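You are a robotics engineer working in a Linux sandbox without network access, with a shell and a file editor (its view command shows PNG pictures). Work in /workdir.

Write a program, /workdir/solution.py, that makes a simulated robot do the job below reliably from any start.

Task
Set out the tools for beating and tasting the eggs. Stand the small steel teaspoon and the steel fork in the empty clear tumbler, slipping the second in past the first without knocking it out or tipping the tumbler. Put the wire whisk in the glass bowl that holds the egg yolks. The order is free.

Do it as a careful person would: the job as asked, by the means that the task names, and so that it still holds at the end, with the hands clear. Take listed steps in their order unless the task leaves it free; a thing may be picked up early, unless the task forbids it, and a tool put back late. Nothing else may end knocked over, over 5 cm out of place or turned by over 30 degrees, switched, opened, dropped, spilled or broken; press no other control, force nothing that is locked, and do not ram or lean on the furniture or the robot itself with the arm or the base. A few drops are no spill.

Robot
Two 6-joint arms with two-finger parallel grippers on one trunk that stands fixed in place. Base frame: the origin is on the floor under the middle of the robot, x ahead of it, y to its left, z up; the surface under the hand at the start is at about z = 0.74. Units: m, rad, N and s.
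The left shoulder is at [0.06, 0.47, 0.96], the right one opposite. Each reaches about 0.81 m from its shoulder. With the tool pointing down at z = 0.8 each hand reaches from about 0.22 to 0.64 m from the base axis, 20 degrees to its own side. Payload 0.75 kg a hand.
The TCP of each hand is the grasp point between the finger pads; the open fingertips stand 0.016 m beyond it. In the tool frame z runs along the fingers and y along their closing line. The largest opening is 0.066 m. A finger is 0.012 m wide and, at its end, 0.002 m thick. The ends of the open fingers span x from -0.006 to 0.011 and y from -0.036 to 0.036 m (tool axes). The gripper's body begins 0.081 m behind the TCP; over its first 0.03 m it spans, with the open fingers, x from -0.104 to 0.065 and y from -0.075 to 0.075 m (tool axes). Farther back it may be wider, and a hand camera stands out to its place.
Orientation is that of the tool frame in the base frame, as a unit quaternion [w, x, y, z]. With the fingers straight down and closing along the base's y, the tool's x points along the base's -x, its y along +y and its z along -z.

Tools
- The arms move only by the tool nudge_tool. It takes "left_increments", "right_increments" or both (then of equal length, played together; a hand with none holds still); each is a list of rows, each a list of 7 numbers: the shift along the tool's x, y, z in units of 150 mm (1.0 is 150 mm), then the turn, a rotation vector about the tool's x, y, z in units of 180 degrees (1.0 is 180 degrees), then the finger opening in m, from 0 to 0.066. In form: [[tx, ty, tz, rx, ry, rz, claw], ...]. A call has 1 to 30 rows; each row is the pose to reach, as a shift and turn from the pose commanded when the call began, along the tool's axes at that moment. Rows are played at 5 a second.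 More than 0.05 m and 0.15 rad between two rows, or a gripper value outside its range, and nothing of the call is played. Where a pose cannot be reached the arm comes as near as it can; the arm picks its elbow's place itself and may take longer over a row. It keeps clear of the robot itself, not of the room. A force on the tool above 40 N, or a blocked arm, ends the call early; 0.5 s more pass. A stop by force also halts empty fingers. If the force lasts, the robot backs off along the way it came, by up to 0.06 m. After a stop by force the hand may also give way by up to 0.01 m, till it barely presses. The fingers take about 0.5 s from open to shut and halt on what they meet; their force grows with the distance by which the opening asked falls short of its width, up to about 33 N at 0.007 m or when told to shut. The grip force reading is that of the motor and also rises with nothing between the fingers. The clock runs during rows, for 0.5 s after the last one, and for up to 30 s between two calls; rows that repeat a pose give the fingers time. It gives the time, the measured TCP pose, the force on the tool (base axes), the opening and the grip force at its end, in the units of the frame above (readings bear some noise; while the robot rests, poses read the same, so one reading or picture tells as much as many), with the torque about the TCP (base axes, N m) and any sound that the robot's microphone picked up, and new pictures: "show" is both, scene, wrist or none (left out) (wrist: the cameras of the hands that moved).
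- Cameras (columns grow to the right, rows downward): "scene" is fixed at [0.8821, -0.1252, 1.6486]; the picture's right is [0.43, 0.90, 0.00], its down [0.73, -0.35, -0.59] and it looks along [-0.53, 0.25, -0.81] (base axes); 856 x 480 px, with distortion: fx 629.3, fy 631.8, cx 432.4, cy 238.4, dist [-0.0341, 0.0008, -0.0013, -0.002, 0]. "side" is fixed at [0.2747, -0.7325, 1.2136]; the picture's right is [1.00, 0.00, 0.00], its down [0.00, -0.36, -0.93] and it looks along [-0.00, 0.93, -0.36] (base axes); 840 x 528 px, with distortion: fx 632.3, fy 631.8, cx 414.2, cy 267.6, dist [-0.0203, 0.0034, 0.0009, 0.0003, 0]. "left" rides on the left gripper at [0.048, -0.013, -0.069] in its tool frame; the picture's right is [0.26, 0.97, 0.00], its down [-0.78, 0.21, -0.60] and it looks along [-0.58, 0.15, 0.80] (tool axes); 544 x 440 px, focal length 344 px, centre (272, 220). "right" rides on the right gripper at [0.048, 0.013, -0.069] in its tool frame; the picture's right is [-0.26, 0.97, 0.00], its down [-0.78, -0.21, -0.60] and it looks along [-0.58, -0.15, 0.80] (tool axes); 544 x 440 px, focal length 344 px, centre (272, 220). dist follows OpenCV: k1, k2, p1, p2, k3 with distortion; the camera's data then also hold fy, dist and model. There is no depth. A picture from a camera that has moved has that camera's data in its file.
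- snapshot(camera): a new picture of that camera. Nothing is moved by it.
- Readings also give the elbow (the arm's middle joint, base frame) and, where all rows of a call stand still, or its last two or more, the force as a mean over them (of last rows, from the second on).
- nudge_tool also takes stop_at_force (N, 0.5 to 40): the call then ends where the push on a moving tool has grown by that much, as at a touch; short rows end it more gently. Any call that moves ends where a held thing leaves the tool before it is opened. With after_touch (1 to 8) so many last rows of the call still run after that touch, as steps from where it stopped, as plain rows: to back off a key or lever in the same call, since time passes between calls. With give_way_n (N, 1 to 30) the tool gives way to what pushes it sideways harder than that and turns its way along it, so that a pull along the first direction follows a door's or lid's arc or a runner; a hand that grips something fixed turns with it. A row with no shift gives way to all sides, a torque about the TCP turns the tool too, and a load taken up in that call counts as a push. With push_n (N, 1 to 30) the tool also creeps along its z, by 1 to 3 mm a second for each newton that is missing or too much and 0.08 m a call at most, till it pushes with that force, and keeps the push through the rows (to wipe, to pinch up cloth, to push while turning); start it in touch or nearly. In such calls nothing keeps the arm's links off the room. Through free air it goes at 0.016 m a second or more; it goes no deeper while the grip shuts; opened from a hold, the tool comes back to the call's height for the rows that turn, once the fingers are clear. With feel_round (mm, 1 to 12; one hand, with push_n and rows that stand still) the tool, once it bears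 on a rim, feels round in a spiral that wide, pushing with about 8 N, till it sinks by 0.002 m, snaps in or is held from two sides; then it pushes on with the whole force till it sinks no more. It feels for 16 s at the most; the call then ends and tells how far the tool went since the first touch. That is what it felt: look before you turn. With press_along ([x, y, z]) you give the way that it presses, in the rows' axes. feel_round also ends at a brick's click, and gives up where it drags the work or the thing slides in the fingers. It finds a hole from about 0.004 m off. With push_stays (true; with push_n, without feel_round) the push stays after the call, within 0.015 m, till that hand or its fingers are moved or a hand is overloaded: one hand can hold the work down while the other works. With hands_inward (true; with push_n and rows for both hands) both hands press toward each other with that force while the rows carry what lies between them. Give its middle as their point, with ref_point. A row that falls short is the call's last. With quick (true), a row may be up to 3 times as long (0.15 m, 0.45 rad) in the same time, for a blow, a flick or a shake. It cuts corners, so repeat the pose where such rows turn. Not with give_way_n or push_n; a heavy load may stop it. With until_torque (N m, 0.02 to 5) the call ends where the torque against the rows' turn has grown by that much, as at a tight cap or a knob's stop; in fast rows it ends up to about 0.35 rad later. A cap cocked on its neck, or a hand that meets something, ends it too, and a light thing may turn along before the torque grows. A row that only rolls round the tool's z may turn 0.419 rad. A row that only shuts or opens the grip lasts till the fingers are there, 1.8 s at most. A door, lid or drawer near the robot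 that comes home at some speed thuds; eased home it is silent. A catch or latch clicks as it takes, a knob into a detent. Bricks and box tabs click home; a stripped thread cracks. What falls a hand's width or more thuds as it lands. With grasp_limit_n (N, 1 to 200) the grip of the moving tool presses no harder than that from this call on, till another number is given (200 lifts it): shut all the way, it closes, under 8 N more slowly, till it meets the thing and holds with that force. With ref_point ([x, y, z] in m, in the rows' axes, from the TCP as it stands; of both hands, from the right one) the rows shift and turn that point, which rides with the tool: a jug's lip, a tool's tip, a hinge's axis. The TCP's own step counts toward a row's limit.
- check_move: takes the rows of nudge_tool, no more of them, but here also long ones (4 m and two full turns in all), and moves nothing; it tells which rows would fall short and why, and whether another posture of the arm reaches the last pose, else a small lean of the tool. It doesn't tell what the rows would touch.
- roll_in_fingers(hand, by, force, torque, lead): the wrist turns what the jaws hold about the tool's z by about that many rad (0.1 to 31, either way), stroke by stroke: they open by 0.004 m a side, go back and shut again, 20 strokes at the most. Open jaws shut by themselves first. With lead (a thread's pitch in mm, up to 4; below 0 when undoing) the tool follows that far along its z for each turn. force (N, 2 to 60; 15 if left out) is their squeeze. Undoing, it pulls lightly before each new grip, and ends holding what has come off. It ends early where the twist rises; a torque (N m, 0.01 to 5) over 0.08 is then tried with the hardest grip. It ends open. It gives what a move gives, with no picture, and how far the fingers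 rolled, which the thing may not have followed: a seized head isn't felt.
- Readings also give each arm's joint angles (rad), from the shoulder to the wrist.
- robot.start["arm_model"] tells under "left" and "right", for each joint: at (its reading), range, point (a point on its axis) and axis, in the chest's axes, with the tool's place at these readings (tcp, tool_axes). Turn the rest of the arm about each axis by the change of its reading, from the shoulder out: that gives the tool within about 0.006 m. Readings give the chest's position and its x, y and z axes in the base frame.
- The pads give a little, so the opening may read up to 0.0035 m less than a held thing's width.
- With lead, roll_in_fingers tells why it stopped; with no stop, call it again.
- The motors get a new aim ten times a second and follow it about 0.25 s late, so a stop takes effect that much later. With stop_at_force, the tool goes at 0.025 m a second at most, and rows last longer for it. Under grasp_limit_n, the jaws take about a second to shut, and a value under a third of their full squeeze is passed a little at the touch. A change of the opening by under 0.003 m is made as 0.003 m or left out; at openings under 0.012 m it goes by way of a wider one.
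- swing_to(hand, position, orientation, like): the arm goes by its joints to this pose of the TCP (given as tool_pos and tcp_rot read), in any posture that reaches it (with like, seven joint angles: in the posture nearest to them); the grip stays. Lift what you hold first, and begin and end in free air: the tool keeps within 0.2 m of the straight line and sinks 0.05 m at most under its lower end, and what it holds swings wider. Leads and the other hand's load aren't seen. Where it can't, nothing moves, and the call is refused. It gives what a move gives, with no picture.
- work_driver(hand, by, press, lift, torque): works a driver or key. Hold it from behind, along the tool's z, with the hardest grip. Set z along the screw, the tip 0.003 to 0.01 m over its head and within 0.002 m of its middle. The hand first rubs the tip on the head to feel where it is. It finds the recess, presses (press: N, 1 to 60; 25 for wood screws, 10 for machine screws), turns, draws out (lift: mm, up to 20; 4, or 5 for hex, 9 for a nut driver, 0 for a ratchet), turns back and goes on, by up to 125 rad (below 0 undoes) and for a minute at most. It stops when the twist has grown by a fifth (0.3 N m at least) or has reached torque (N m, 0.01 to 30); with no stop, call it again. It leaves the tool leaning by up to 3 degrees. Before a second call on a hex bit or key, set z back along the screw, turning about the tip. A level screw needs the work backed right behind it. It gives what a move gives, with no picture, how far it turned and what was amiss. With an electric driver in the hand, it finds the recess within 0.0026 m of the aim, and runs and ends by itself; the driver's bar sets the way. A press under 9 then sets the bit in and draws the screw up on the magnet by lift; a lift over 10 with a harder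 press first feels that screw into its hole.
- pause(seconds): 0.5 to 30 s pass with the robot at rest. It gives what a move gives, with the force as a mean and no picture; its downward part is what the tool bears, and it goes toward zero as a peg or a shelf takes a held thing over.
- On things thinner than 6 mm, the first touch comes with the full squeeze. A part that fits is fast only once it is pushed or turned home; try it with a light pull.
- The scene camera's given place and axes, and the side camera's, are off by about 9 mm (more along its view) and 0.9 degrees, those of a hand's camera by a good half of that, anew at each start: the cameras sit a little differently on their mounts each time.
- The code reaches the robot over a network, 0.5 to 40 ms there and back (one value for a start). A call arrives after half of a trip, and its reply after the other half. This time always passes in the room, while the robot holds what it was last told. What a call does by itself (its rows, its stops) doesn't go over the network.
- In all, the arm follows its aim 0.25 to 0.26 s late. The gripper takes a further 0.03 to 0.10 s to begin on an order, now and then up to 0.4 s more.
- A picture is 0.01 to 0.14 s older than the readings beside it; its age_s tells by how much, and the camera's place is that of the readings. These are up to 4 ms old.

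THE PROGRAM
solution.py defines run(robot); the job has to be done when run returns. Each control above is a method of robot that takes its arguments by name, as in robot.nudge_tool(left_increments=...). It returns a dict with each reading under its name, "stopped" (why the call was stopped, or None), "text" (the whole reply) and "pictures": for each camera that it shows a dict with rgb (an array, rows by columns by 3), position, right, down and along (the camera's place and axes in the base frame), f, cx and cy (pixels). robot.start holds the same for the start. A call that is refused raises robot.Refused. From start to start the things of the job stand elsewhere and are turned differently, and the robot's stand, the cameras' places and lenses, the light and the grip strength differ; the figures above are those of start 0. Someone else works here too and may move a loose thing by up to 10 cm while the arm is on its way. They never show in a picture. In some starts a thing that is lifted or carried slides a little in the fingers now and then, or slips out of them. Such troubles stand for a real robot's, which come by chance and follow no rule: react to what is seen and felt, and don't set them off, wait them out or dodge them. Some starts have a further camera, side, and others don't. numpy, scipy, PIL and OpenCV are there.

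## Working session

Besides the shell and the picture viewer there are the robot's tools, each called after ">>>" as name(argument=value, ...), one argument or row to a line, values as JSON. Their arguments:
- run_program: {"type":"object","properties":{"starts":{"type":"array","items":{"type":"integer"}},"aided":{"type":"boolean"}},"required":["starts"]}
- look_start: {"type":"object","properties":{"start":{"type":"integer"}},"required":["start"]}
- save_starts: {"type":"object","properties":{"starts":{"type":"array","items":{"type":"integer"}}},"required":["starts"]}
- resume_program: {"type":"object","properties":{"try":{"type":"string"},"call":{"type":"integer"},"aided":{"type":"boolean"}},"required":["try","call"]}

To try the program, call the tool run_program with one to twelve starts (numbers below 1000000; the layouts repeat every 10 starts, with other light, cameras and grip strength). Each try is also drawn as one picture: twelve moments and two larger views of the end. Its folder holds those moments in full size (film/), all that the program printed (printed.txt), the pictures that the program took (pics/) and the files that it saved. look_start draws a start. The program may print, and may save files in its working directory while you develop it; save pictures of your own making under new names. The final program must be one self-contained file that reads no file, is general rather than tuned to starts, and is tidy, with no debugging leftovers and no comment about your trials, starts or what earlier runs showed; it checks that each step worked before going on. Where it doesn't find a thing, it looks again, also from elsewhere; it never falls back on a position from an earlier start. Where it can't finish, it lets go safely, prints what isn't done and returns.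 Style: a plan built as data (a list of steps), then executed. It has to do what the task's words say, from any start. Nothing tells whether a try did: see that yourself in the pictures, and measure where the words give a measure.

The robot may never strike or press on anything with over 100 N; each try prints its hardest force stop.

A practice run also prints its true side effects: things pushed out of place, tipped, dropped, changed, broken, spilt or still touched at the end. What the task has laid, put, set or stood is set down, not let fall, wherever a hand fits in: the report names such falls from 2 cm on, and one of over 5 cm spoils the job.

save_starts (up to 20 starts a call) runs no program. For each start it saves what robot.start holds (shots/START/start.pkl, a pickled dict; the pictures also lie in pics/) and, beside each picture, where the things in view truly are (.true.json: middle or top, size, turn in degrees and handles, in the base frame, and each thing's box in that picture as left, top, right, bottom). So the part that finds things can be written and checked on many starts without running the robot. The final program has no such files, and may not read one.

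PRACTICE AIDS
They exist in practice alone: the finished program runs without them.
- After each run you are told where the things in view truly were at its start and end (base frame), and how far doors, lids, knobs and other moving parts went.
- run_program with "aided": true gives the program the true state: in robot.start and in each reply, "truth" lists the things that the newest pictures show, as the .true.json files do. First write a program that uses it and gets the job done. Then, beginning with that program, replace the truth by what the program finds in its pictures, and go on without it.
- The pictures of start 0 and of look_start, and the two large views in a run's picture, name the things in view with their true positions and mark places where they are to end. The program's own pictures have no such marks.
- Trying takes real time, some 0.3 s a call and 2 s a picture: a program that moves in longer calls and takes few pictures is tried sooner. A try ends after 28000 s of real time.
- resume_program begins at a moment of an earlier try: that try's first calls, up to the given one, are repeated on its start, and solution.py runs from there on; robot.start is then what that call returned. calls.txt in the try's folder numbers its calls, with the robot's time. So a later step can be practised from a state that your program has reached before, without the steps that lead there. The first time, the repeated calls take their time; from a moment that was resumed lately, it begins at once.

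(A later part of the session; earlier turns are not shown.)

```bash
cd /workdir; ls; wc -l src/*; cat build.sh; cat src/10_base*
```

```text
__pycache__
build.sh
dev
pics
runs
shots
show_truth.py
solution.py
src
start0
  136 src/10_base.py
  418 src/20_vision.py
  166 src/30_arm.py
  261 src/40_plan.py
  334 src/50_job.py
  115 src/90_debug.py
 1430 total
#!/bin/sh
cd /workdir
cat src/10_base.py src/20_vision.py src/30_arm.py src/40_plan.py src/50_job.py > solution.py
[ "$1" = final ] || cat src/90_debug.py >> solution.py
python3 -m py_compile solution.py && wc -l solution.py
"""Stand the teaspoon and the fork in the tumbler, and put the whisk in the bowl of yolks."""
from collections import Counter
from contextlib import suppress
from dataclasses import dataclass, replace
from itertools import combinations, product, takewhile

import cv2
import numpy as np
from scipy.spatial.transform import Rotation

# ---------------------------------------------------------------- geometry

TABLE = 0.74
UP = np.array([0.0, 0.0, 1.0])
rad = np.radians


def unit(v):
    return v / np.linalg.norm(v, axis=-1, keepdims=True)


def heading(angle):
    return np.stack([np.cos(angle), np.sin(angle), np.zeros_like(angle)], -1)


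def bearing(v):
    return np.arctan2(v[..., 1], v[..., 0])


def wrap(angle):
    return (angle + np.pi) % (2 * np.pi) - np.pi


def apart(a, b):
    """Distance seen from above."""
    return np.linalg.norm((np.asarray(a)[..., :2] - np.asarray(b)[..., :2]), axis=-1)


def turn(axis, angle):
    """Rotation matrices about x (0), y (1) or z (2)."""
    i, j = (axis + 1) % 3, (axis + 2) % 3
    R = np.zeros(np.shape(angle) + (3, 3))
    R[..., axis, axis] = 1
    R[..., i, i] = R[..., j, j] = np.cos(angle)
    R[..., j, i] = np.sin(angle)
    R[..., i, j] = -R[..., j, i]
    return R


@dataclass
class Pose:
    """A place and its axes; both may be stacks of them."""
    p: np.ndarray
    R: np.ndarray

    def __matmul__(self, other):
        return Pose(self.p + (self.R @ other.p[..., None])[..., 0], self.R @ other.R)

    def __add__(self, shift):
        return Pose(self.p + shift, self.R)

    def inverse(self):
        Rt = self.R.swapaxes(-1, -2)
        return Pose(-(Rt @ self.p[..., None])[..., 0], Rt)

    def place(self, points):
        return self.p[..., None, :] + points @ self.R.swapaxes(-1, -2)

    def angle_to(self, other):
        return np.arccos(np.clip(((self.R * other.R).sum((-1, -2)) - 1) / 2, -1, 1))


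def stack(poses):
    return Pose(np.array([pose.p for pose in poses]), np.array([pose.R for pose in poses]))


# ---------------------------------------------------------------- the things of the job

SECTIONS = 32


class Utensil:
    """A steel tool. Its frame lies on the table under its middle, with x toward its head.

    The outline gives, in mm: distance from the tip, height, half width, half thickness.
    Counted from the tip, it is made of wires up to `wires` and stands on `foot` in a vessel.
    Of `holds`, the first is the place to hold it by for putting it into a vessel; the others
    are for just moving it. `gauge` is its width there.
    """

    def __init__(self, name, wires, foot, holds, gauge, outline):
        self.name, self.foot, self.holds, self.gauge = name, foot, holds, gauge
        self.outline = np.array(outline) / 1000
        self.length = self.outline[-1, 0]
        along = np.linspace(0.002, self.length - 0.002, SECTIONS)
        self.along = np.r_[along, -0.003, -0.008, self.length + 0.003, self.length + 0.008]
        inside = np.clip(self.along, 0.002, self.length - 0.002)
        self.spine = self.point(self.along)
        self.wide, self.thick = (np.interp(inside, *self.outline.T[[0, k]]) for k in (2, 3))
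        self.wiry = self.along < wires

    def point(self, along):
        height = np.interp(along, *self.outline.T[:2])
        return np.stack([self.length / 2 - along, np.zeros_like(height), height], -1)


TEASPOON = Utensil("teaspoon", wires=-1, foot=0.002, holds=(0.113, 0.085, 0.068), gauge=0.008, outline=[
    (0, 9, 2, 1), (4, 9, 8, 2), (11, 8, 12.5, 4), (22, 7, 14.5, 6), (33, 9, 12.5, 5),
    (40, 11, 8, 3), (46, 13, 2.5, 1), (55, 12.5, 2, 1), (100, 5, 4, 1), (115, 2.7, 4.5, 1),
    (135, 1.5, 4.3, 1), (140, 1.5, 2, 1)])
FORK = Utensil("fork", wires=0.046, foot=0.002, holds=(0.159, 0.125, 0.105), gauge=0.009, outline=[
    (0, 21, 11, 1), (20, 7, 12, 1), (38, 1.5, 12.5, 1), (48, 2, 12.5, 1), (60, 5, 11, 1),
    (70, 9, 7, 1), (83, 12.5, 3, 1.3), (95, 12, 3, 1.3), (125, 7.5, 4.3, 1.3),
    (150, 4.5, 5.2, 1.3), (180, 2, 5.7, 1.3), (195, 2, 4, 1.3)])
WHISK = Utensil("whisk", wires=0.15, foot=0.04, holds=(0.24, 0.2, 0.225), gauge=0.02, outline=[
    (0, 29, 5, 5), (5, 29, 12, 12), (15, 28, 21, 21), (40, 26.5, 28, 28), (70, 24.5, 25, 25),
    (100, 22.5, 18, 18), (130, 20.5, 11, 11), (170, 17.5, 5, 5), (176, 17, 10.5, 10.5),
    (277, 10.5, 10.5, 10.5), (280, 10.5, 4, 4), (289, 10, 3, 3)])


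@dataclass(frozen=True)
class Vessel:
    """A round vessel; its place is the middle of its rim.

    A utensil's foot rests `floor` over the table in it, and at most `play` from the middle.
    """
    name: str
    radius: float
    height: float
    floor: float
    play: float


TUMBLER = Vessel("tumbler", 0.040, 0.092, 0.010, 0.028)
BOWL = Vessel("bowl of yolks", 0.103, 0.085, 0.036, 0.05)
UTENSILS, VESSELS = (TEASPOON, FORK, WHISK), (TUMBLER, BOWL)
```

```bash
cd /workdir; cat src/20_vision*
```

```text
# ---------------------------------------------------------------- seeing

RANDOM = np.random.default_rng(0)
WORKTOP = np.array([[0.18, -0.60], [0.75, 0.50]])
CIRCLE = heading(np.linspace(0, 2 * np.pi, 48, endpoint=False))
# A finger's edges as its own camera sees them: tool x, y outward from the pad, z.
FINGER_EDGE = np.array([[0.016, 0.024, -0.035], [0.005, 0.0015, 0.016],
                        [-0.005, 0.0, 0.016], [-0.022, 0.005, -0.035]])


def climb(score, guess, spread, tries=300, rounds=8):
    """Maximise score over rows of parameters by drawing ever closer round the best rows."""
    best, step = np.atleast_2d(guess), np.array(spread, float)
    for _ in range(rounds):
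        drawn = best[RANDOM.integers(len(best), size=tries)] + RANDOM.normal(size=(tries, len(step))) * step
        drawn[:len(best)] = best
        value = score(drawn)
        best = drawn[np.argsort(-value)[:12]]
        step = 0.35 * (step + np.minimum(best.std(0), step))
    middle = best.mean(0)
    at_middle = score(middle[None])[0]
    return (middle, at_middle) if at_middle > value.max() - 0.02 else (best[0], value.max())


def table_grid(area, step, height=TABLE):
    x, y = np.meshgrid(*(np.arange(a, b, step) for a, b in zip(*area)), indexing="ij")
    return np.stack([x, y, np.full_like(x, height)], -1)


def around(point, reach):
    return point[:2] + np.array([[-reach], [reach]])


def blur(image, sigma):
    return cv2.GaussianBlur(np.float32(image), (0, 0), sigma)


class View:
    """One picture with its camera. A hand's picture comes with its tool's pose and opening."""

    def __init__(self, picture, tool=None, opening=None, mount=np.zeros(3)):
        self.eye = np.array(picture["position"], float)
        axes = np.stack([picture["right"], picture["down"], picture["along"]], 1)
        self.R = Rotation.from_matrix(axes).as_matrix()
        self.focal = np.array([picture["f"], picture.get("fy", picture["f"])])
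        self.centre = np.array([picture["cx"], picture["cy"]]) - 0.5
        self.lens = picture.get("dist")
        light = np.log(picture["rgb"].astype(np.float32) + 8)
        self.grey = light.mean(2)
        self.warmth = blur(light[..., 0] - light[..., 1:].mean(2), 0.8)
        self.yellow = light[..., 1] - light[..., 2]
        self.clear = np.ones_like(self.grey)
        self.tool, self.opening = tool, opening
        if tool is not None:
            self.eye += tool.R @ mount
            self.hide_fingers()
        self.learn_table()

    def project(self, points):
        q = (points - self.eye) @ self.R
        uv = np.clip(q[..., :2] / np.maximum(q[..., 2:], 0.005), -2, 2)
        if self.lens is not None:
            k1, k2, p1, p2, k3 = self.lens
            r2 = (uv * uv).sum(-1, keepdims=True)
            skew = uv[..., :1] * p2 + uv[..., 1:] * p1
            uv = uv * (1 + r2 * (k1 + r2 * (k2 + r2 * k3)) + 2 * skew) + r2 * [p2, p1]
        return uv * self.focal + self.centre

    def sample(self, image, uv):
        flat = uv.reshape(-1, 2).astype(np.float32)
        rows = np.resize(flat, (len(flat) // 1000 + 1, 1000, 2))
        return cv2.remap(image, rows, None, cv2.INTER_LINEAR).ravel()[:len(flat)].reshape(uv.shape[:-1])

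    def pixel(self, points):
        """What one pixel spans at these places."""
        return np.linalg.norm(points - self.eye, axis=-1) / self.focal[0]

    def at_height(self, point, height):
        """The place at that height on the ray through the point."""
        return self.eye + (point - self.eye) * (height - self.eye[2]) / (point[2] - self.eye[2])

    def finger_edges(self, shift=np.zeros(3)):
        corners = [(FINGER_EDGE + [0, self.opening / 2, 0]) * [1, side, 1] for side in (-1, 1)]
        return self.project(self.tool.place(np.array(corners) - shift[..., None, None, :]))

    def hide_fingers(self):
        for a, b, c, d in self.finger_edges():
            outer, inner = b + 2000 * unit(a - b), c + 2000 * unit(d - c)
            wedge = np.array([outer, b, c, inner, outer + inner - b]).astype(np.int32)
            cv2.fillPoly(self.clear, [wedge], 0)
            cv2.polylines(self.clear, [wedge], True, 0, 5)

    def outlines(self, thing, poses, margin):
        """The utensil's outline in the picture at each pose, widened by so many pixels."""
        middle, step, half = (part[:, :SECTIONS] for part in sections(self, thing, poses))
        out = step * half[..., None] + margin * unit(step)
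        return np.int32(np.round(np.concatenate([middle + out, (middle - out)[:, ::-1]], 1)))

    def hide(self, thing, pose, margin):
        """Leave the steel of this utensil, and so many metres round it, out of later searches."""
        outline = self.outlines(thing, stack([pose]), 0)
        cv2.fillPoly(self.plain, outline, 0)
        cv2.polylines(self.plain, outline, True, 0, int(2 * margin / self.pixel(pose.p)) + 1)

    def mount_error(self):
        """How far the camera sits from its given place, told by the dark fingers' edges."""
        grey = blur(self.grey, 1.5)
        part = np.linspace([0.6, 0.2, 0.02], [0.98, 0.8, 0.4], 8).T[..., None]

        def contrast(shifts):
            edge = self.finger_edges(shifts)
            way = np.diff(edge, axis=2)[..., None, :]
            spots = edge[:, :, :-1, None] + way * part
            out = unit(way)[..., ::-1] * np.array([[1, -1], [-1, 1]])[:, None, None]
            steps = [self.sample(grey, spots + out * d) - self.sample(grey, spots - out * d) for d in (2, 6)]
            return np.clip(steps, 0, 1).mean((0, 2, 3, 4))

        return climb(contrast, np.zeros(3), [0.004] * 3, 600)

    def learn_table(self):
        """Measure each pixel's warmth (tint) and darkness (shade) against the bare table near it."""
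        spots = table_grid([(0.25, -0.55), (0.55, 0.3)], 0.004)
        uv = self.project(spots)
        shown = self.sample(self.clear, uv) > 0.99
        self.tint, self.shade, self.plain, self.bare = np.zeros((4, *self.grey.shape), np.float32)
        if shown.sum() < 50:
            return
        grey, warmth = (self.sample(image, uv[shown]) for image in (self.grey, self.warmth))
        level = np.percentile(grey, 70)
        counts, edges = np.histogram(warmth[grey > level - 0.3], np.arange(-0.6, 0.6, 0.004))
        hue = edges[np.convolve(counts, [1, 2, 3, 2, 1], "same").argmax()] + 0.002
        self.bare = np.float32((abs(blur(self.warmth, 2) - hue) < 0.015) & (self.grey > level - 0.7))
        sigma = min(40, 0.03 / self.pixel(spots[shown]).min())

        def spread(image):
            small = cv2.resize(np.float32(image), None, fx=0.25, fy=0.25, interpolation=cv2.INTER_AREA)
            return cv2.resize(blur(small, sigma / 4), image.shape[::-1])

        for width in (0.04, 0.022):
            table = self.clear * (abs(self.warmth - hue) < width) * (self.grey > level - 0.45)
            weight = spread(table) + 0.01
            hue = (spread(table * self.warmth) + 0.01 * hue) / weight
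            level = (spread(table * self.grey) + 0.01 * level) / weight
        self.tint, self.shade = np.float32(self.warmth - hue), np.float32(level - self.grey)
        self.plain = self.clear * (abs(self.tint) < 0.1)


def sections(view, thing, poses):
    """For each pose and section of a utensil: its pixel, pixels per metre across it, half its width."""
    spine = poses.place(thing.spine)
    across = unit(np.cross(poses.R[:, None, :, 0], spine - view.eye))
    share = across @ poses.R
    middle = view.project(spine)
    step = (view.project(spine + across * 0.005) - middle) / 0.005
    return middle, step, np.hypot(thing.wide * share[..., 1], thing.thick * share[..., 2])


def steel_match(view, thing, poses, slack=0.0, hidden_weight=1.0):
    """How well the picture shows the utensil at each pose; 1 is a perfect match.

    Steel is warmer in hue than the table, or mirrors something much darker or brighter.
    """
    middle, step, half = sections(view, thing, poses)
    beside = half + np.maximum(0.0015, 2.2 / np.maximum(np.linalg.norm(step, axis=-1), 1)) + slack
    offsets = np.array([-beside, beside] + [half * k for k in (-0.85, -0.55, -0.25, 0.25, 0.55, 0.85)])
    uv = middle + offsets[..., None] * step
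    grey, tint = view.sample(view.grey, uv), view.sample(view.tint, uv)
    seen = view.sample(view.plain, uv[:2]).min(0) > 0.99
    warm = (tint[2:] - 0.004) / np.where(thing.wiry, 0.018, 0.028)
    dark = (grey[:2].min(0) - grey[2:] - 0.2) / 0.35
    bright = (grey[2:] - grey[:2].max(0) - 0.1) / 0.3
    halves = np.clip(np.max([warm, dark, bright], 0), 0, 1).reshape(2, 3, *half.shape)
    cue = np.where(thing.wiry, halves.max(1), halves.mean(1))
    cue = 0.5 * (cue.min(0) + cue.mean(0)) - np.clip((tint[:2].max(0) - 0.015) / 0.03, 0, 1)
    beyond_the_ends = np.clip(cue * seen, 0, 1)[:, SECTIONS:].sum(1)
    cue, weight = np.where(seen, cue, 0.35)[:, :SECTIONS], np.where(seen, 1, hidden_weight)[:, :SECTIONS]
    return np.average(cue, 1, weight) - 0.04 * beyond_the_ends


def handle_match(view, thing, poses, slack=0.0):
    """How well the picture shows both edges of a thick handle at each pose; 1 is a perfect match."""
    middle, step, half = (part[:, :SECTIONS][:, ~thing.wiry[:SECTIONS]] for part in sections(view, thing, poses))
    offsets = np.array([[side * (half + out) for side in (-1, 1)] for out in (-0.0015 - slack, 0.0015 + slack)])
    uv = middle + offsets[..., None] * step
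    inside, outside = view.sample(view.grey, uv)
    cue = np.clip(abs(inside - outside) / 0.2, 0, 1) * view.sample(view.clear, uv[1])
    return cue.min(0).mean(1)


def lying(rows):
    """Poses on the table from rows of x, y, z and yaw."""
    return Pose(rows[..., :3], turn(2, rows[..., 3]))


def candidates(view, thing, seeds):
    """The best poses of a lying utensil whose handle covers one of the seeds, as (score, pose)."""
    rows = np.array([np.c_[seeds + heading(yaw) * 0.2 * thing.length, np.full(len(seeds), yaw)]
                     for yaw in rad(np.arange(0, 360, 4))])
    scores = np.ravel([steel_match(view, thing, lying(part), 0.002) for part in rows])
    rows, found = rows.reshape(-1, 4), []
    for _ in range(6):
        row = rows[scores.argmax()]
        scores[(apart(rows, row) < 0.03) & (abs(wrap(rows[:, 3] - row[3])) < 0.4)] = -1
        row, score = climb(lambda r: steel_match(view, thing, lying(r)) - (8 * (r[:, 2] - TABLE)) ** 2,
                           row, [0.004, 0.004, 0.003, 0.04], 200, 6)
        found.append((score, lying(row)))
    return found


def refit(view, thing, pose):
    """Adjust a lying utensil's pose to a near picture; height and slope take up the arm's errors."""
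    def poses(rows):
        return Pose(pose.p + rows[..., :3], turn(2, rows[..., 3]) @ pose.R @ turn(1, rows[..., 4]))

    def score(rows):
        tried = poses(rows)
        doubt = (8 * (tried.p[:, 2] - TABLE)) ** 2 + 2 * tried.R[:, 2, 0] ** 2 + 20 * (rows[:, :3] ** 2).sum(1)
        return steel_match(view, thing, tried, hidden_weight=0.05) - doubt

    row, best = climb(score, np.zeros(5), [0.006, 0.006, 0.006, 0.04, 0.04], 400, 10)
    return best, poses(row)


def overlap(a, pose_a, b, pose_b):
    gaps = apart(pose_a.place(a.spine)[:, None], pose_b.place(b.spine)) - a.wide[:, None] - b.wide
    return max((gaps.min(0) < 0).mean(), (gaps.min(1) < 0).mean()) > 0.3


def identify(view, things, area):
    """The utensils that lie in the area, as {thing: (score, pose)}; no steel is counted twice."""
    spots = table_grid(area, 0.002, TABLE + 0.006)
    uv = view.project(spots)
    cue = np.maximum(view.sample(view.tint, uv) / 0.03, (view.sample(view.shade, uv) - 0.4) / 0.5)
    cue = blur(np.clip(cue, 0, 1), 0.8) * (cv2.blur(view.sample(view.plain, uv), (11, 11)) > 0.8)
    order = np.argsort(-cue[::2, ::2], axis=None)[:500]
    seeds = spots[::2, ::2].reshape(-1, 3)[order] - UP * 0.006
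    choices = [[None] + [(thing, *c) for c in candidates(view, thing, seeds) if c[0] > 0.6] for thing in things]

    def worth(choice):
        if any(overlap(a, pose_a, b, pose_b) for (a, _, pose_a), (b, _, pose_b) in combinations(choice, 2)):
            return -1
        return sum((score - 0.6) * thing.length ** 0.5 for thing, score, _ in choice)

    best = max(([c for c in choice if c] for choice in product(*choices)), key=worth)
    return {thing: (score, pose) for thing, score, pose in best}


def disc(radius):
    return cv2.getStructuringElement(cv2.MORPH_ELLIPSE, (2 * radius + 1, 2 * radius + 1))


def line_size(pixel):
    return int(np.clip(0.004 / pixel, 2, 12))


def dark_lines(view, pixel):
    """How much darker thin lines are than what lies beside them, where a pixel spans so much."""
    return cv2.morphologyEx(blur(view.grey, 0.7), cv2.MORPH_BLACKHAT, disc(line_size(pixel)))


def find_tumbler(view, area):
    """The middle of the tumbler's rim, which shows as a thin dark ring, and how sure that is."""
    spots = table_grid(area, 0.003, TABLE + TUMBLER.height).reshape(-1, 3)
    spots = spots[view.sample(np.ones_like(view.grey), view.project(spots)) > 0.5]
    if len(spots) == 0:
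        return None, 0
    pixel = np.percentile(view.pixel(spots), 30)
    size = line_size(pixel)
    line = dark_lines(view, pixel) * view.clear
    strong = np.clip(line / 0.3, 0, 1)
    wide = cv2.dilate(strong, disc(max(1, size // 2))) - blur(strong, 3 * size)
    ring = CIRCLE * (TUMBLER.radius - 0.0015)
    spots = np.concatenate([view.eye + (spots - view.eye) * k for k in (0.95, 1.0, 1.05)])
    rough = sum(view.sample(wide, view.project(spots + point)) for point in ring[::2])
    soft = blur(np.sqrt(line), max(0.7, 0.0007 / pixel))

    def rims(rows):
        middle = rows[:, :3] + unit(rows[:, :3] - view.eye) * rows[:, 3:4]
        return Pose(middle, turn(0, rows[:, 4]) @ turn(1, rows[:, 5]))

    def darkness(rows):
        return view.sample(soft, view.project(rims(rows).place(ring))).mean(1) - 0.5 * (rows[:, 4:] ** 2).sum(1)

    spread = [0.001, 0.001, 0.001, 6 * pixel, 0.03, 0.03]
    fits = [climb(darkness, np.r_[spots[k], 0, 0, 0], spread) for k in np.argsort(-rough)[:3]]
    rim = rims(max(fits, key=lambda fit: fit[1])[0][None])
    peak = cv2.dilate(line, disc(1))
    on, inside, outside = (view.sample(peak, view.project(rim.place(ring * k))) for k in (1, 0.8, 1.2))
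    return rim.p[0], ((on > 0.12) & (on > 1.5 * np.minimum(inside, outside))).mean()


def find_bowl(view, area):
    """The middle of the rim of the bluish glass bowl, and how sure that is."""
    spots = table_grid(area, 0.006, TABLE + BOWL.height)
    bluish = np.float32(view.tint < -0.045) * (view.shade < 1.2) * view.clear
    spots = spots[cv2.blur(view.sample(bluish, view.project(spots)), (29, 29)) > 0.15]
    if len(spots) == 0:
        return None, 0
    walls = np.array([CIRCLE * BOWL.radius * width - UP * BOWL.height * depth
                      for width, depth in ((1, 0), (0.88, 0.4), (0.7, 0.72))])
    tint, grey = blur(view.tint, 1), blur(view.grey, 1)

    def edge(centres, gap):
        middle = view.project(centres)[:, None]
        out = view.project(centres[:, None, None] + walls) - middle[:, None]
        out = np.take_along_axis(out, np.linalg.norm(out, axis=-1).argmax(1)[:, None, :, None], 1)[:, 0]
        uv = np.array([middle + out * (1 - gap), middle + out * (1 + gap)])
        (inner, outer), (dim, light) = view.sample(tint, uv), view.sample(grey, uv)
        cue = np.maximum((np.minimum(outer, 0.02) - inner) / 0.06, np.minimum(light - dim, 0.25) / 0.35)
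        return np.where(view.sample(view.clear, uv).min(0) > 0.99, np.clip(cue, 0, 1), 0.25).mean(1)

    first = spots[edge(spots, 0.09).argmax()]
    centre, _ = climb(lambda c: edge(c, 0.025) + edge(c, 0.06) - (10 * (c[:, 2] - first[2])) ** 2,
                      first, [0.006] * 3)
    return centre, edge(centre[None], 0.05)[0]


def shows_yolks(view, rim):
    uv = view.project(table_grid(around(rim, 0.06), 0.003, TABLE + 0.015))
    yellow = view.sample(view.yellow - np.median(view.yellow[view.plain > 0]), uv)
    return ((yellow > 0.35) & (view.sample(view.tint, uv) > 0.45)).mean() > 0.03


def find_vessel(view, vessel, area):
    return (find_tumbler if vessel is TUMBLER else find_bowl)(view, area)


def past_the_fingers(views):
    """What shut fingers leave free of these pictures from one hand: all but the large dark parts."""
    grey = blur(np.max([view.grey for view in views], 0), 1.5)
    fingers = np.uint8(views[0].clear == 0)
    limit = (np.median(grey[fingers > 0]) + np.percentile(grey, 92)) / 2
    dark = np.uint8(grey < limit)
    dark[:fingers.any(1).argmax() - 10] = 0
    return 1 - np.float32(cv2.dilate(cv2.morphologyEx(dark, cv2.MORPH_OPEN, disc(24)), disc(4)))


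def find_held(views, thing, pose):
    """Adjust a held utensil's pose for how it has slid and swivelled between the pads.

    Only what is held stays put between two pictures that the hand takes from different places.
    """
    light = [blur(np.exp(view.grey - np.percentile(view.grey, 92)), 1) for view in views]
    first, last = (np.array(np.gradient(image)) for image in light)
    agree = (first * last).sum(0) - 0.5 * ((first - last) ** 2).sum(0)
    edges = np.clip(np.sqrt(np.maximum(agree, 0)) / 0.012 - 0.3, 0, 1)
    changed = np.clip(abs(light[0] - light[1]) / 0.06 - 0.5, 0, 1)
    dark = np.maximum(*light) < 0.25
    weight = np.float32(np.maximum(edges, 0.12 * dark) - 0.12 - 0.3 * changed) * past_the_fingers(views)
    view = views[-1]
    pads = view.tool @ Pose(np.array([0, 0, 0.012]), np.eye(3))

    def poses(rows):
        swivel = Pose(np.zeros(3), turn(1, rows[..., 3]) @ turn(2, rows[..., 4]))
        return pads @ swivel @ pads.inverse() @ pose @ Pose(rows[..., :3], np.eye(3))

    def covered(outline):
        inside = cv2.fillPoly(np.zeros(weight.shape, np.uint8), [outline], 1)
        return cv2.mean(weight, inside)[0] * cv2.countNonZero(inside) / 2000

    def score(rows):
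        doubt = ((rows * [15, 80, 60, 0.5, 5]) ** 2).sum(1)
        return [covered(outline) for outline in view.outlines(thing, poses(rows), 2)] - doubt

    seeds = [(slid, 0, 0, swivel, 0) for slid in np.linspace(-0.015, 0.02, 8) for swivel in rad(np.arange(-9, 36, 3))]
    row, _ = climb(score, seeds, [0.003, 0.001, 0.001, 0.03, 0.015])
    return poses(row)


def rim_past_fingers(views, rim):
    """The tumbler's rim near that place, and how sure that is, from the arc beside a held utensil.

    The last of two pictures counts; lines that are in both belong to the hand.
    """
    free, view = past_the_fingers(views), views[-1]
    before, line = (np.clip(dark_lines(v, v.pixel(rim)) / 0.3, 0, 1) for v in views)
    line = np.clip(line - before, 0, 1) * free
    ring = heading(np.linspace(0, 2 * np.pi, 96, endpoint=False)) * (TUMBLER.radius - 0.0015)

    def along(image, rims):
        return view.sample(image, view.project(rims[..., None, :] + ring))

    def score(image, rims):
        return along(image, rims).mean(1) - 30 * (((rims - rim) * [1, 1, 3]) ** 2).sum(1)

    rough, fine = (blur(line, sigma) - blur(line, 12) for sigma in (2.5, 1.5))
    spots = table_grid(around(rim, 0.025), 0.001, rim[2]).reshape(-1, 3)
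    found, _ = climb(lambda rims: score(fine, rims), spots[np.argsort(-score(rough, spots))[:12]], [0.001] * 3)
    hits = (along(cv2.dilate(line, disc(2)), found) > 0.4).sum()
    return found, (hits + 2) / (along(free, np.array([rim, found])).sum(1).max() + 4)


def leaning(thing, vessel, rim, rows):
    """Poses in a vessel from rows of: x and y of the foot, x and y at the rim's height, roll."""
    level = np.zeros(rows.shape[:-1] + (1,))
    foot = rim + np.concatenate([rows[..., :2], level + vessel.floor - vessel.height], -1)
    down = foot - rim - np.concatenate([rows[..., 2:4], level + thing.thick[-5]], -1)
    R = turn(2, bearing(down)) @ turn(1, -np.arcsin(unit(down)[..., 2])) @ turn(0, rows[..., 4])
    R = R @ turn(1, np.arctan2(*(thing.point(thing.foot) - thing.point(0.11))[[2, 0]]))
    return Pose(foot - R @ thing.point(thing.foot), R)


def find_leaning(view, thing, vessel, rim, yaw):
    """How well the picture shows the utensil leaning in the vessel, and its pose; yaw is the likeliest."""
    def score(rows, slack=0.0):
        poses = leaning(thing, vessel, rim, rows)
        foot, top = np.linalg.norm(rows[:, :2], axis=1), np.linalg.norm(rows[:, 2:4], axis=1)
        outside = np.maximum(foot - vessel.play, 0) + np.maximum(top - vessel.radius + 0.003, 0)
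        turned = np.clip(abs(wrap(bearing(poses.R[..., 0]) - yaw)) - 0.3, 0, 0.7)
        match = handle_match(view, thing, poses, slack) if thing is WHISK else steel_match(view, thing, poses, slack, 0.3)
        return match - 30 * outside - 0.3 * turned

    seeds = np.array([np.r_[heading(a)[:2] * vessel.play * part, heading(a + b)[:2] * (0.004 - vessel.radius), roll]
                      for a, b, part, roll in product(rad(np.arange(0, 360, 6)), rad(np.arange(-60, 61, 12)),
                                                      (-0.5, 0, 0.5, 0.75, 1), (0, np.pi / 2, np.pi))])
    row, best = climb(score, seeds[np.argsort(-score(seeds, 0.002))[:12]], [0.003] * 4 + [0.3], 500)
    return best, leaning(thing, vessel, rim, row)
```

```bash
cd /workdir; cat src/30_arm*; cat src/40_plan*
```

```text
# ---------------------------------------------------------------- one arm

OPEN = 0.066
FINGERTIP = 0.016
CAMERA = np.array([0.048, 0.0, -0.069])
# The hand rests so far under what it is told, and on its way it may trail so much lower yet.
SAG, TRAIL = 0.009, 0.025
# The hand as balls in the tool frame: x, y, z, radius. A finger's y counts from its pad.
FINGER_BALLS = np.array([[0, 2, 11, 5], [0, 5, -3, 9], [0, 9, -20, 14], [14, 13, -45, 16],
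                         [-14, 13, -45, 16], [0, 12, -65, 20]]) / 1000
BODY_BALLS = np.array([[0, y, -94, 22] for y in (-57, -20, 20, 57)] + [
    [48, 0, -80, 20], [-78, 0, -115, 34], [-40, 0, -125, 25], [0, 0, -130, 38], [0, 0, -170, 40]]) / 1000


class Trouble(Exception):
    """A step did not work; the message tells how."""


def fingers_down(yaw, pitch=0.0, roll=0.0):
    """Tool axes with the camera looking toward yaw and the fingers pitched toward it."""
    return turn(2, yaw) @ turn(0, roll) @ turn(1, np.pi - np.asarray(pitch))


class Arm:
    def __init__(self, robot, name):
        self.robot, self.name = robot, name
        model = robot.start["arm_model"][name]
        _, shoulder, _, elbow, _, wrist, _ = np.array(model["point"])
        self.shoulder = shoulder + robot.start["chest position"]
        self.side = np.sign(self.shoulder[1])
        self.upper, self.fore, self.hand = np.linalg.norm(
            [elbow - shoulder, wrist - elbow, model["tcp"] - wrist], axis=1)
        self.read(robot.start)
        self.aim, self.claw, self.adrift = self.pose, OPEN, True
        self.mount, self.contrast = np.zeros(3), 0.6
        self.calibrate(robot.start["pictures"][name])

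    def read(self, reply):
        quaternion = np.roll(reply[f"{self.name}_tcp_rot"], -1)
        self.pose = Pose(np.array(reply[f"{self.name}_tool_pos"]), Rotation.from_quat(quaternion).as_matrix())
        self.opening = reply[f"{self.name}_grip_width"]
        self.angles = reply[f"{self.name}_joint angles"]
        self.push = reply[f"{self.name}_ft_force"][2]

    def wrist(self, pose):
        return pose.p - pose.R[..., 2] * self.hand

    def joints(self, pose):
        """Swing, lift, bend, twist, nod and roll that give the tool this pose."""
        reach = self.wrist(pose) - self.shoulder
        cosine = ((reach ** 2).sum(-1) - self.upper ** 2 - self.fore ** 2) / (2 * self.upper * self.fore)
        swing, bend = bearing(reach), np.arccos(np.clip(cosine, -1, 1))
        lift = (np.arctan2(apart(reach, 0 * UP), reach[..., 2])
                - np.arctan2(self.fore * np.sin(bend), self.upper + self.fore * np.cos(bend)))
        M = (turn(2, swing) @ turn(1, lift + bend)).swapaxes(-1, -2) @ pose.R
        return np.stack([swing, lift, bend, bearing(M[..., 2]), np.arccos(np.clip(M[..., 2, 2], -1, 1)),
                         np.arctan2(M[..., 2, 1], -M[..., 2, 0])], -1)

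    def elbow(self, joints):
        return self.shoulder + (turn(2, joints[..., 0]) @ turn(1, joints[..., 1]))[..., 2] * self.upper

    def pose_of(self, joints):
        swing, lift, bend, twist, nod, roll = np.moveaxis(joints, -1, 0)
        forearm = turn(2, swing) @ turn(1, lift + bend)
        R = forearm @ turn(2, twist) @ turn(1, nod) @ turn(2, roll)
        return Pose(self.elbow(joints) + forearm[..., 2] * self.fore + R[..., 2] * self.hand, R)

    def ease(self, pose):
        """1 where the arm holds the pose with room to spare, 0 or less where it should not go."""
        span = np.linalg.norm(self.wrist(pose) - self.shoulder, axis=-1)
        _, lift, _, twist, nod, roll = np.moveaxis(self.joints(pose), -1, 0)
        return np.minimum(1, np.min([
            (self.upper + self.fore - 0.014 - span) / 0.035, (span - 0.22) / 0.05, (1.36 - lift) / 0.1,
            (nod - 0.15) / 0.25, (2.17 - nod) / 0.12, (3.03 - abs(twist)) / 0.25, (3.03 - abs(roll)) / 0.2], 0))

    def raised(self, pose, rise):
        """The pose so much higher, drawn in toward the shoulder where the arm would stretch more."""
        reach = self.wrist(pose) - self.shoulder
        span = np.maximum(np.linalg.norm(reach, axis=-1), 0.555)
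        level = apart(reach, 0 * UP)
        most = np.sqrt(np.maximum(span ** 2 - (reach[..., 2] + rise) ** 2, 0.01))
        return pose + (UP * rise - heading(bearing(reach)) * np.maximum(level - most, 0)[..., None])

    def balls(self, pose, opening):
        """Centres and radii of balls that cover fingers, hand and forearm."""
        finger = FINGER_BALLS + [0, opening / 2, 0, 0]
        hand = np.concatenate([finger, finger * [1, -1, 1, 1], BODY_BALLS])
        wrist, elbow = self.wrist(pose), self.elbow(self.joints(pose))
        forearm = np.stack([wrist + (elbow - wrist) * part for part in (0, 0.25, 0.5, 0.75)], -2)
        return np.concatenate([pose.place(hand[:, :3]), forearm], -2), np.r_[hand[:, 3], [0.045] * 4]

    def play(self, poses):
        """Run through poses that lie one row apart."""
        while poses:
            back = self.aim.inverse()
            part = list(takewhile(lambda pose: pose.angle_to(self.aim) < 2.8, poses[:30]))
            rows = [np.r_[step.p / 0.15, Rotation.from_matrix(step.R).as_rotvec() / np.pi, self.claw].tolist()
                    for step in (back @ pose for pose in part)]
            reply = self.robot.nudge_tool(**{f"{self.name}_increments": rows})
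            self.read(reply)
            if reply["stopped"] or "out of reach" in reply["text"]:
                self.aim, self.adrift = self.pose, True
                raise Trouble(f"the {self.name} arm was stopped: {reply['stopped'] or 'out of reach'}")
            self.aim, poses = part[-1], poses[len(part):]

    def fix_aim(self):
        """Give the arm its pose outright, since a call that ends early leaves its aim unknown."""
        with suppress(self.robot.Refused):
            here = self.pose
            self.read(self.robot.swing_to(
                hand=self.name, position=(here.p + UP * SAG).tolist(), like=self.angles,
                orientation=np.roll(Rotation.from_matrix(here.R).as_quat(), 1).tolist()))
            self.aim, self.adrift = here, False

    def line(self, goal, step=0.025):
        start = self.aim
        twist = Rotation.from_matrix(start.R.T @ goal.R).as_rotvec()
        rows = 1 + int(max(np.linalg.norm(goal.p - start.p) / step, np.linalg.norm(twist) / 0.12))
        self.play([Pose(start.p + (goal.p - start.p) * t, start.R @ Rotation.from_rotvec(twist * t).as_matrix())
                   for t in np.arange(1, rows + 1) / rows])

    def steer(self, goal, step=0.012):
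        """Go straight to the goal, allowing for how far the soft joints now trail their aim."""
        self.line(Pose(goal.p + self.aim.p - self.pose.p, goal.R @ self.pose.R.T @ self.aim.R), step)

    def lift(self, rise):
        self.line(self.raised(self.aim, rise), 0.015)

    def set_fingers(self, claw):
        self.claw = claw
        self.play([self.aim] * 3)

    def lag(self):
        """How far the hand stands over its aim; it grows when something holds the hand up."""
        return self.pose.p[2] - self.aim.p[2]

    def stop_pressing(self):
        self.line(self.aim + UP * (self.lag() - 0.004))

    def touch_down(self, expected):
        """Sink in small steps till the hand stops following, which should be near that height."""
        free_lag, free_push = 0.009, max(self.push, 7)
        while self.pose.p[2] > expected - 0.02:
            before = self.pose.p[2]
            self.line(self.aim + UP * -0.0025)
            if before - self.pose.p[2] > 0.0015:
                free_lag, free_push = max(self.lag(), 0.004), max(self.push, 5)
            elif self.lag() > free_lag + 0.004 or self.push > free_push + 5:
                self.stop_pressing()
                break
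        if abs(self.pose.p[2] - expected) > 0.02:
            raise Trouble(f"the {self.name} hand did not meet the table where it should")

    def look(self):
        reply = self.robot.nudge_tool(show="wrist", **{f"{self.name}_increments": [[0.0] * 6 + [self.claw]]})
        self.read(reply)
        self.calibrate(reply["pictures"][self.name])
        return View(reply["pictures"][self.name], self.pose, self.opening, self.mount)

    def calibrate(self, picture):
        """Keep the camera's place as told by the clearest picture of the open fingers so far."""
        if self.contrast < 0.9 and self.opening > OPEN - 0.005:
            shift, contrast = View(picture, self.pose, self.opening).mount_error()
            if contrast > self.contrast:
                self.mount, self.contrast = shift, contrast

# ---------------------------------------------------------------- choosing how to do it

LEAN = rad(17)
WHISK_SLOPE = rad(28)
DROOP = rad(15)
# Heights over the grasp at which the hand looks, and how far back it stays to see the whole handle.
APPROACH = [(0.11, 0.05), (0.05, 0.03), (0.014, 0.0)]


@dataclass
class Grip:
    """Where and how an arm takes a lying utensil: distance from its tip and the fingers' angles."""
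    arm: Arm
    thing: Utensil
    along: float
    pitch: float
    roll: float = 0.0
    skew: float = 0.0

    @property
    def opening(self):
        return self.thing.gauge + 0.025

    def tool(self):
        """The tool's pose in the utensil's frame, with the fingers on the table."""
        R = fingers_down(self.skew, self.pitch, self.roll)
        rise = 0.0055 * abs(np.sin(self.pitch)) + self.opening / 2 * abs(np.sin(self.roll))
        return Pose(np.array([self.thing.length / 2 - self.along, 0, rise]) - R[:, 2] * FINGERTIP, R)

    def shut(self):
        """Shutting the fingers turns the utensil in line with them."""
        return replace(self, skew=0.0)

    def above(self, pose, height, back):
        return self.arm.raised(pose @ (self.tool() + [-back, 0, 0]), height)

    def held_at(self, pose):
        """The grip that the hand, as it stands, has on the utensil at that pose."""
        tool = pose.inverse() @ self.arm.pose
        fingers = tool.R[:, 2]
        return replace(self.shut(), along=self.thing.length / 2 - tool.p[0] - fingers[0] * FINGERTIP,
                       pitch=np.arctan2(fingers[0], -fingers[2]))

    def holds(self):
        return 0.4 * self.thing.gauge < self.arm.opening < self.thing.gauge + 0.008


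@dataclass
class Entry:
    """A way into a vessel: the utensil's poses over the mouth and at rest, counted from the rim's middle."""
    mouth: Pose
    rest: Pose

    def at(self, depth):
        return Pose(self.mouth.p + (self.rest.p - self.mouth.p) * depth, self.rest.R)


def entries(thing, vessel, foot):
    """All ways in. The whisk's handle comes to lie on the rim. Cutlery goes in head first, leaning
    away from the hand, and keeps to the side where the foot of an earlier piece is."""
    for azimuth in rad(np.arange(-180.0, 180, 10)):
        ahead, aside = heading(azimuth), heading(azimuth + np.pi / 2)
        if vessel is TUMBLER:
            R = turn(2, azimuth + np.pi) @ turn(1, np.pi / 2 - LEAN)
            shift = aside * 0.006 * (aside @ foot) - ahead * 0.003 - R @ thing.point(0.02)
            yield Entry(Pose(shift + UP * 0.042, R), Pose(shift + UP * (0.028 - vessel.height), R))
        else:
            R = turn(2, azimuth) @ turn(1, WHISK_SLOPE)
            shift = ahead * 0.025 - R @ thing.point(0.045)
            yield Entry(Pose(shift + UP * 0.05, R), Pose(shift + UP * (0.036 - vessel.height), R))


def ball_gap(centres, radii, others, other_radii):
    return (np.linalg.norm(centres[..., None, :] - others, axis=-1) - other_radii).min(-1) - radii


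def body_of(thing, pose):
    return pose.place(thing.spine[:SECTIONS:2]), np.maximum(thing.wide, thing.thick)[:SECTIONS:2]


class Table:
    """What is known to stand where, and the choices that follow from it."""

    def __init__(self, arms):
        self.arms = arms
        self.rims, self.poses, self.placed = {}, {}, {}
        self.whim = 0.0
        self.votes = np.zeros(table_grid(WORKTOP, 0.005).shape[:2])

    def note(self, thing, pose):
        """Keep where a vessel stands or a utensil lies."""
        if thing in VESSELS:
            self.rims[thing] = pose.p
        else:
            self.poses[thing] = pose + UP * (TABLE - pose.p[2])
            self.placed.pop(thing, None)

    def inside(self, vessel):
        """What has been brought to the vessel, the latest first."""
        return [thing for thing, place in self.placed.items() if place is vessel][::-1]

    def choose(self, merits):
        """The number of the best option. After a failure, chance has a say, so as not to repeat it."""
        merits = np.asarray(merits)
        return (merits + self.whim * RANDOM.random(len(merits)) * (merits > 0.3)).argmax()

    def note_bare_parts(self, view):
        spots = table_grid(WORKTOP, 0.005)
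        uv = view.project(spots)
        self.votes += view.sample(view.clear, uv) * (view.sample(view.bare, uv) - 0.5) / view.pixel(spots) ** 2

    def room(self, points):
        """How far these places lie inside the bare part of the table."""
        bare = cv2.medianBlur(np.uint8(self.votes > 0), 5)
        bare = cv2.morphologyEx(np.pad(bare, 9), cv2.MORPH_CLOSE, disc(7))
        cell = np.clip(np.round((points[..., :2] - WORKTOP[0]) / 0.005) + 9, 0, np.array(bare.shape) - 1).astype(int)
        return cv2.distanceTransform(bare, cv2.DIST_L2, 3)[cell[..., 0], cell[..., 1]] * 0.005

    def gap(self, centres, radii, without=()):
        """The least distance from these balls to the robot's stand, the vessels and the utensils."""
        def to_block(beside, top):
            return np.hypot(np.maximum(beside, 0), np.maximum(centres[..., 2] - top, 0)) - radii

        gaps = [to_block(centres[..., 0] - 0.18, 0.85)]
        gaps += [to_block(apart(centres, rim) - vessel.radius, TABLE + vessel.height)
                 for vessel, rim in self.rims.items() if vessel not in without]
        gaps += [ball_gap(centres, radii, *body_of(thing, pose))
                 for thing, pose in self.poses.items() if thing not in without]
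        return np.min(gaps, 0).min(-1)

    def merit(self, arm, tool, opening, without=()):
        """1 for a pose of the tool that is easy and well clear of everything, 0 or less for a bad one."""
        centres, radii = arm.balls(tool, opening)
        body_height = (centres[..., 2] - radii - TABLE)[..., 2 * len(FINGER_BALLS):].min(-1)
        return np.minimum(arm.ease(tool), (np.minimum(self.gap(centres, radii, without), body_height) - 0.004) / 0.02)

    def grip_merit(self, grip, pose):
        stages = [(grip.above(pose, *stage), OPEN) for stage in APPROACH[:2]] + [(pose @ grip.tool(), grip.opening)]
        merit = np.min([self.merit(grip.arm, *stage, without=[grip.thing]) for stage in stages], 0)
        return merit - 0.3 * abs(grip.pitch - 0.2) - 0.5 * abs(grip.roll) - 0.8 * abs(grip.skew)

    def foot_in(self, vessel, but):
        """The level direction to the foot of another utensil in the vessel; zero if there is none."""
        feet = [heading(bearing(self.poses[thing].R[:, 0])) for thing in self.inside(vessel) if thing is not but]
        return feet[0] if feet else np.zeros(3)

    def entry_merit(self, grip, vessel, entry):
        """How well the hand fits along this way in. A second piece best goes in crosswise to the first."""
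        arm, merits = grip.arm, []
        tools = [(entry.at(depth) + self.rims[vessel]) @ grip.shut().tool() for depth in (0, 0.5, 1)]
        for tool in tools + [backed_off(arm, tools[-1], vessel)]:
            merits.append(np.minimum(arm.ease(tool), 2 * self.merit(arm, tool, grip.opening, [grip.thing])))
        ahead = heading(bearing(entry.rest.R[..., 0])) * (-1 if vessel is TUMBLER else 1)
        return np.min(merits, 0) - 0.5 * (ahead @ self.foot_in(vessel, grip.thing)) ** 2 + 0.1 * (ahead[..., 0] - 1)

    def best_entry(self, grip, vessel):
        ways = list(entries(grip.thing, vessel, self.foot_in(vessel, grip.thing)))
        stacked = Entry(stack([way.mouth for way in ways]), stack([way.rest for way in ways]))
        merits = self.entry_merit(grip, vessel, stacked)
        best = self.choose(merits)
        return merits[best], ways[best]

    def placing_grips(self, thing, vessel):
        """Grips by the end of the handle, each with the merit of its best way into the vessel."""
        for arm, pitch in product(self.arms, rad([-8, 2, 12, 22, 32])):
            grip = Grip(arm, thing, thing.holds[0], pitch)
            merit, entry = self.best_entry(grip, vessel)
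            if merit > -0.3:
                yield from ((merit, replace(grip, skew=skew), entry) for skew in rad([0, -10, 10]))

    def direct(self, thing, vessel, pose):
        """The best way to take the utensil from that pose straight to its vessel: merit, grip, entry."""
        options = [(self.grip_merit(grip, pose), merit, grip, entry)
                   for merit, grip, entry in self.placing_grips(thing, vessel)]
        if not options:
            raise Trouble(f"no arm finds a way into the {vessel.name}")
        merits = [min(taking, entering + 0.3) + 0.3 * entering for taking, entering, _, _ in options]
        taking, _, grip, entry = options[self.choose(merits)]
        return taking, grip, entry

    def stopover(self, thing, vessel, grips):
        """The best free spot to move the utensil to with one of these grips: merit, grip, pose."""
        spots = table_grid(WORKTOP, 0.025).reshape(-1, 3)
        spots = spots[self.room(spots) > 0.03]
        rows = np.concatenate([np.c_[spots, np.full(len(spots), yaw)] for yaw in rad(np.arange(0, 360, 15))])
        centres, radii = body_of(thing, lying(rows))
        free = np.minimum((self.room(centres) - radii).min(-1), self.gap(centres, radii, [thing]))
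        rows, free = rows[free > 0.012], free[free > 0.012]
        if len(rows) == 0:
            raise Trouble(f"there is no free spot for the {thing.name}")
        onward = np.full(len(rows), -1.0)
        for merit, grip, _ in self.placing_grips(thing, vessel):
            if grip.skew == 0:
                onward = np.maximum(onward, np.minimum(self.grip_merit(grip, lying(rows)), merit + 0.3))
        onward = np.minimum(onward, free / 0.04)
        keep = np.argsort(-onward)[:600]
        rows, onward, here = rows[keep], onward[keep], self.poses[thing]
        effort = 0.5 * apart(rows, here.p) + 0.04 * here.angle_to(lying(rows))
        options = []
        for taking, grip in grips:
            merit = np.minimum(np.minimum(self.grip_merit(grip.shut(), lying(rows)) + 0.2, taking + 0.2), onward)
            best = self.choose(merit - effort)
            options.append((merit[best] - effort[best] + 0.3 * taking, merit[best], grip, lying(rows[best])))
        return options[self.choose([option[0] for option in options])][1:]

    def carrying_grips(self, thing):
        """The best grips for just moving the utensil, with their merits."""
        grips = [Grip(arm, thing, *how) for arm in self.arms for how in product(
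            thing.holds[1:], rad([-25, -12, 0, 12, 25]), rad([0, -12, 12, -22, 22]), rad([0, -12, 12]))]
        rated = [(self.grip_merit(grip, self.poses[thing]), grip) for grip in grips]
        return sorted(rated, key=lambda pair: -pair[0])[:12]

    def vantage(self, arm, target):
        """A pose of the open hand that has the target lengthwise between the fingers in its picture, with its merit."""
        end, swerve, pitch = (a.ravel() for a in np.meshgrid(
            [0, np.pi], rad(np.arange(-75, 76, 15)), rad([-20, -10, 0, 10, 20, 30])))
        R = fingers_down(bearing(target.R[:, 0]) + end + swerve, pitch)
        tools = Pose(target.p + (R @ unit(CAMERA)) * 0.3, R)
        merits = np.minimum(arm.ease(tools), self.gap(*arm.balls(tools, OPEN)) / 0.07)
        merits = np.where(merits > 0.3, 1 + merits - 0.3 * abs(swerve) - 0.3 * abs(pitch), -1)
        best = self.choose(merits - 0.05 * tools.angle_to(arm.aim))
        return merits[best], Pose(tools.p[best], R[best])

    def route(self, arm, goal, load=None):
        """Rows that lead the arm up, across and down to the goal, as low as is safe."""
        other = next(a for a in self.arms if a is not arm)
        without, best = [load.thing] if load else [], (-np.inf, None)
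        for level in np.arange(min(arm.aim.p[2], goal.p[2]), 1.25, 0.03):
            stops = [arm.aim] + [arm.raised(pose, max(0, level - pose.p[2])) for pose in (arm.aim, goal)] + [goal]
            legs = [joint_rows(arm, a, b) for a, b in zip(stops, stops[1:])]
            tools = arm.pose_of(legs[1]) + -TRAIL * UP
            centres, radii = arm.balls(tools, arm.claw)
            gap = ball_gap(centres, radii, *other.balls(other.pose, OPEN)).min() - 0.02
            for grip in (load, replace(load, pitch=load.pitch + DROOP)) if load else ():
                carried, sizes = body_of(grip.thing, tools @ grip.tool().inverse())
                centres, radii = np.concatenate([centres, carried], -2), np.r_[radii, sizes]
            gap = min(gap, self.gap(centres, radii, without).min(), (centres[..., 2] - radii).min() - TABLE - 0.005)
            merit = min(gap / 0.025, 2 + 2 * min(arm.ease(stops[1]), arm.ease(stops[2])))
            if merit > best[0]:
                best = merit, np.concatenate([leg[1:] for leg in legs])
            if merit >= 1:
                break
        if best[0] < 0:
            raise Trouble(f"the {arm.name} arm finds no free way")
        return [arm.pose_of(joints) for joints in best[1]]


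def backed_off(arm, tool, vessel):
    """Where the opened hand leaves the handle free and has the whole vessel in its picture."""
    back, rise = (0.06, 0.03) if vessel is TUMBLER else (0.04, 0.1)
    return arm.raised(tool + tool.R[..., 2] * -back, rise)


def joint_rows(arm, start, goal):
    """Joint angles from start to goal, near enough to each other to be played as rows."""
    first, last = arm.joints(start), arm.joints(goal)
    fine = arm.pose_of(np.linspace(first, last, 21))
    steps = Pose(fine.p[1:], fine.R[1:]), Pose(fine.p[:-1], fine.R[:-1])
    most = max(np.linalg.norm(steps[0].p - steps[1].p, axis=1).max() / 0.035, steps[0].angle_to(steps[1]).max() / 0.13)
    return np.linspace(first, last, int(np.ceil(20 * most - 1e-3)) + 1)
```

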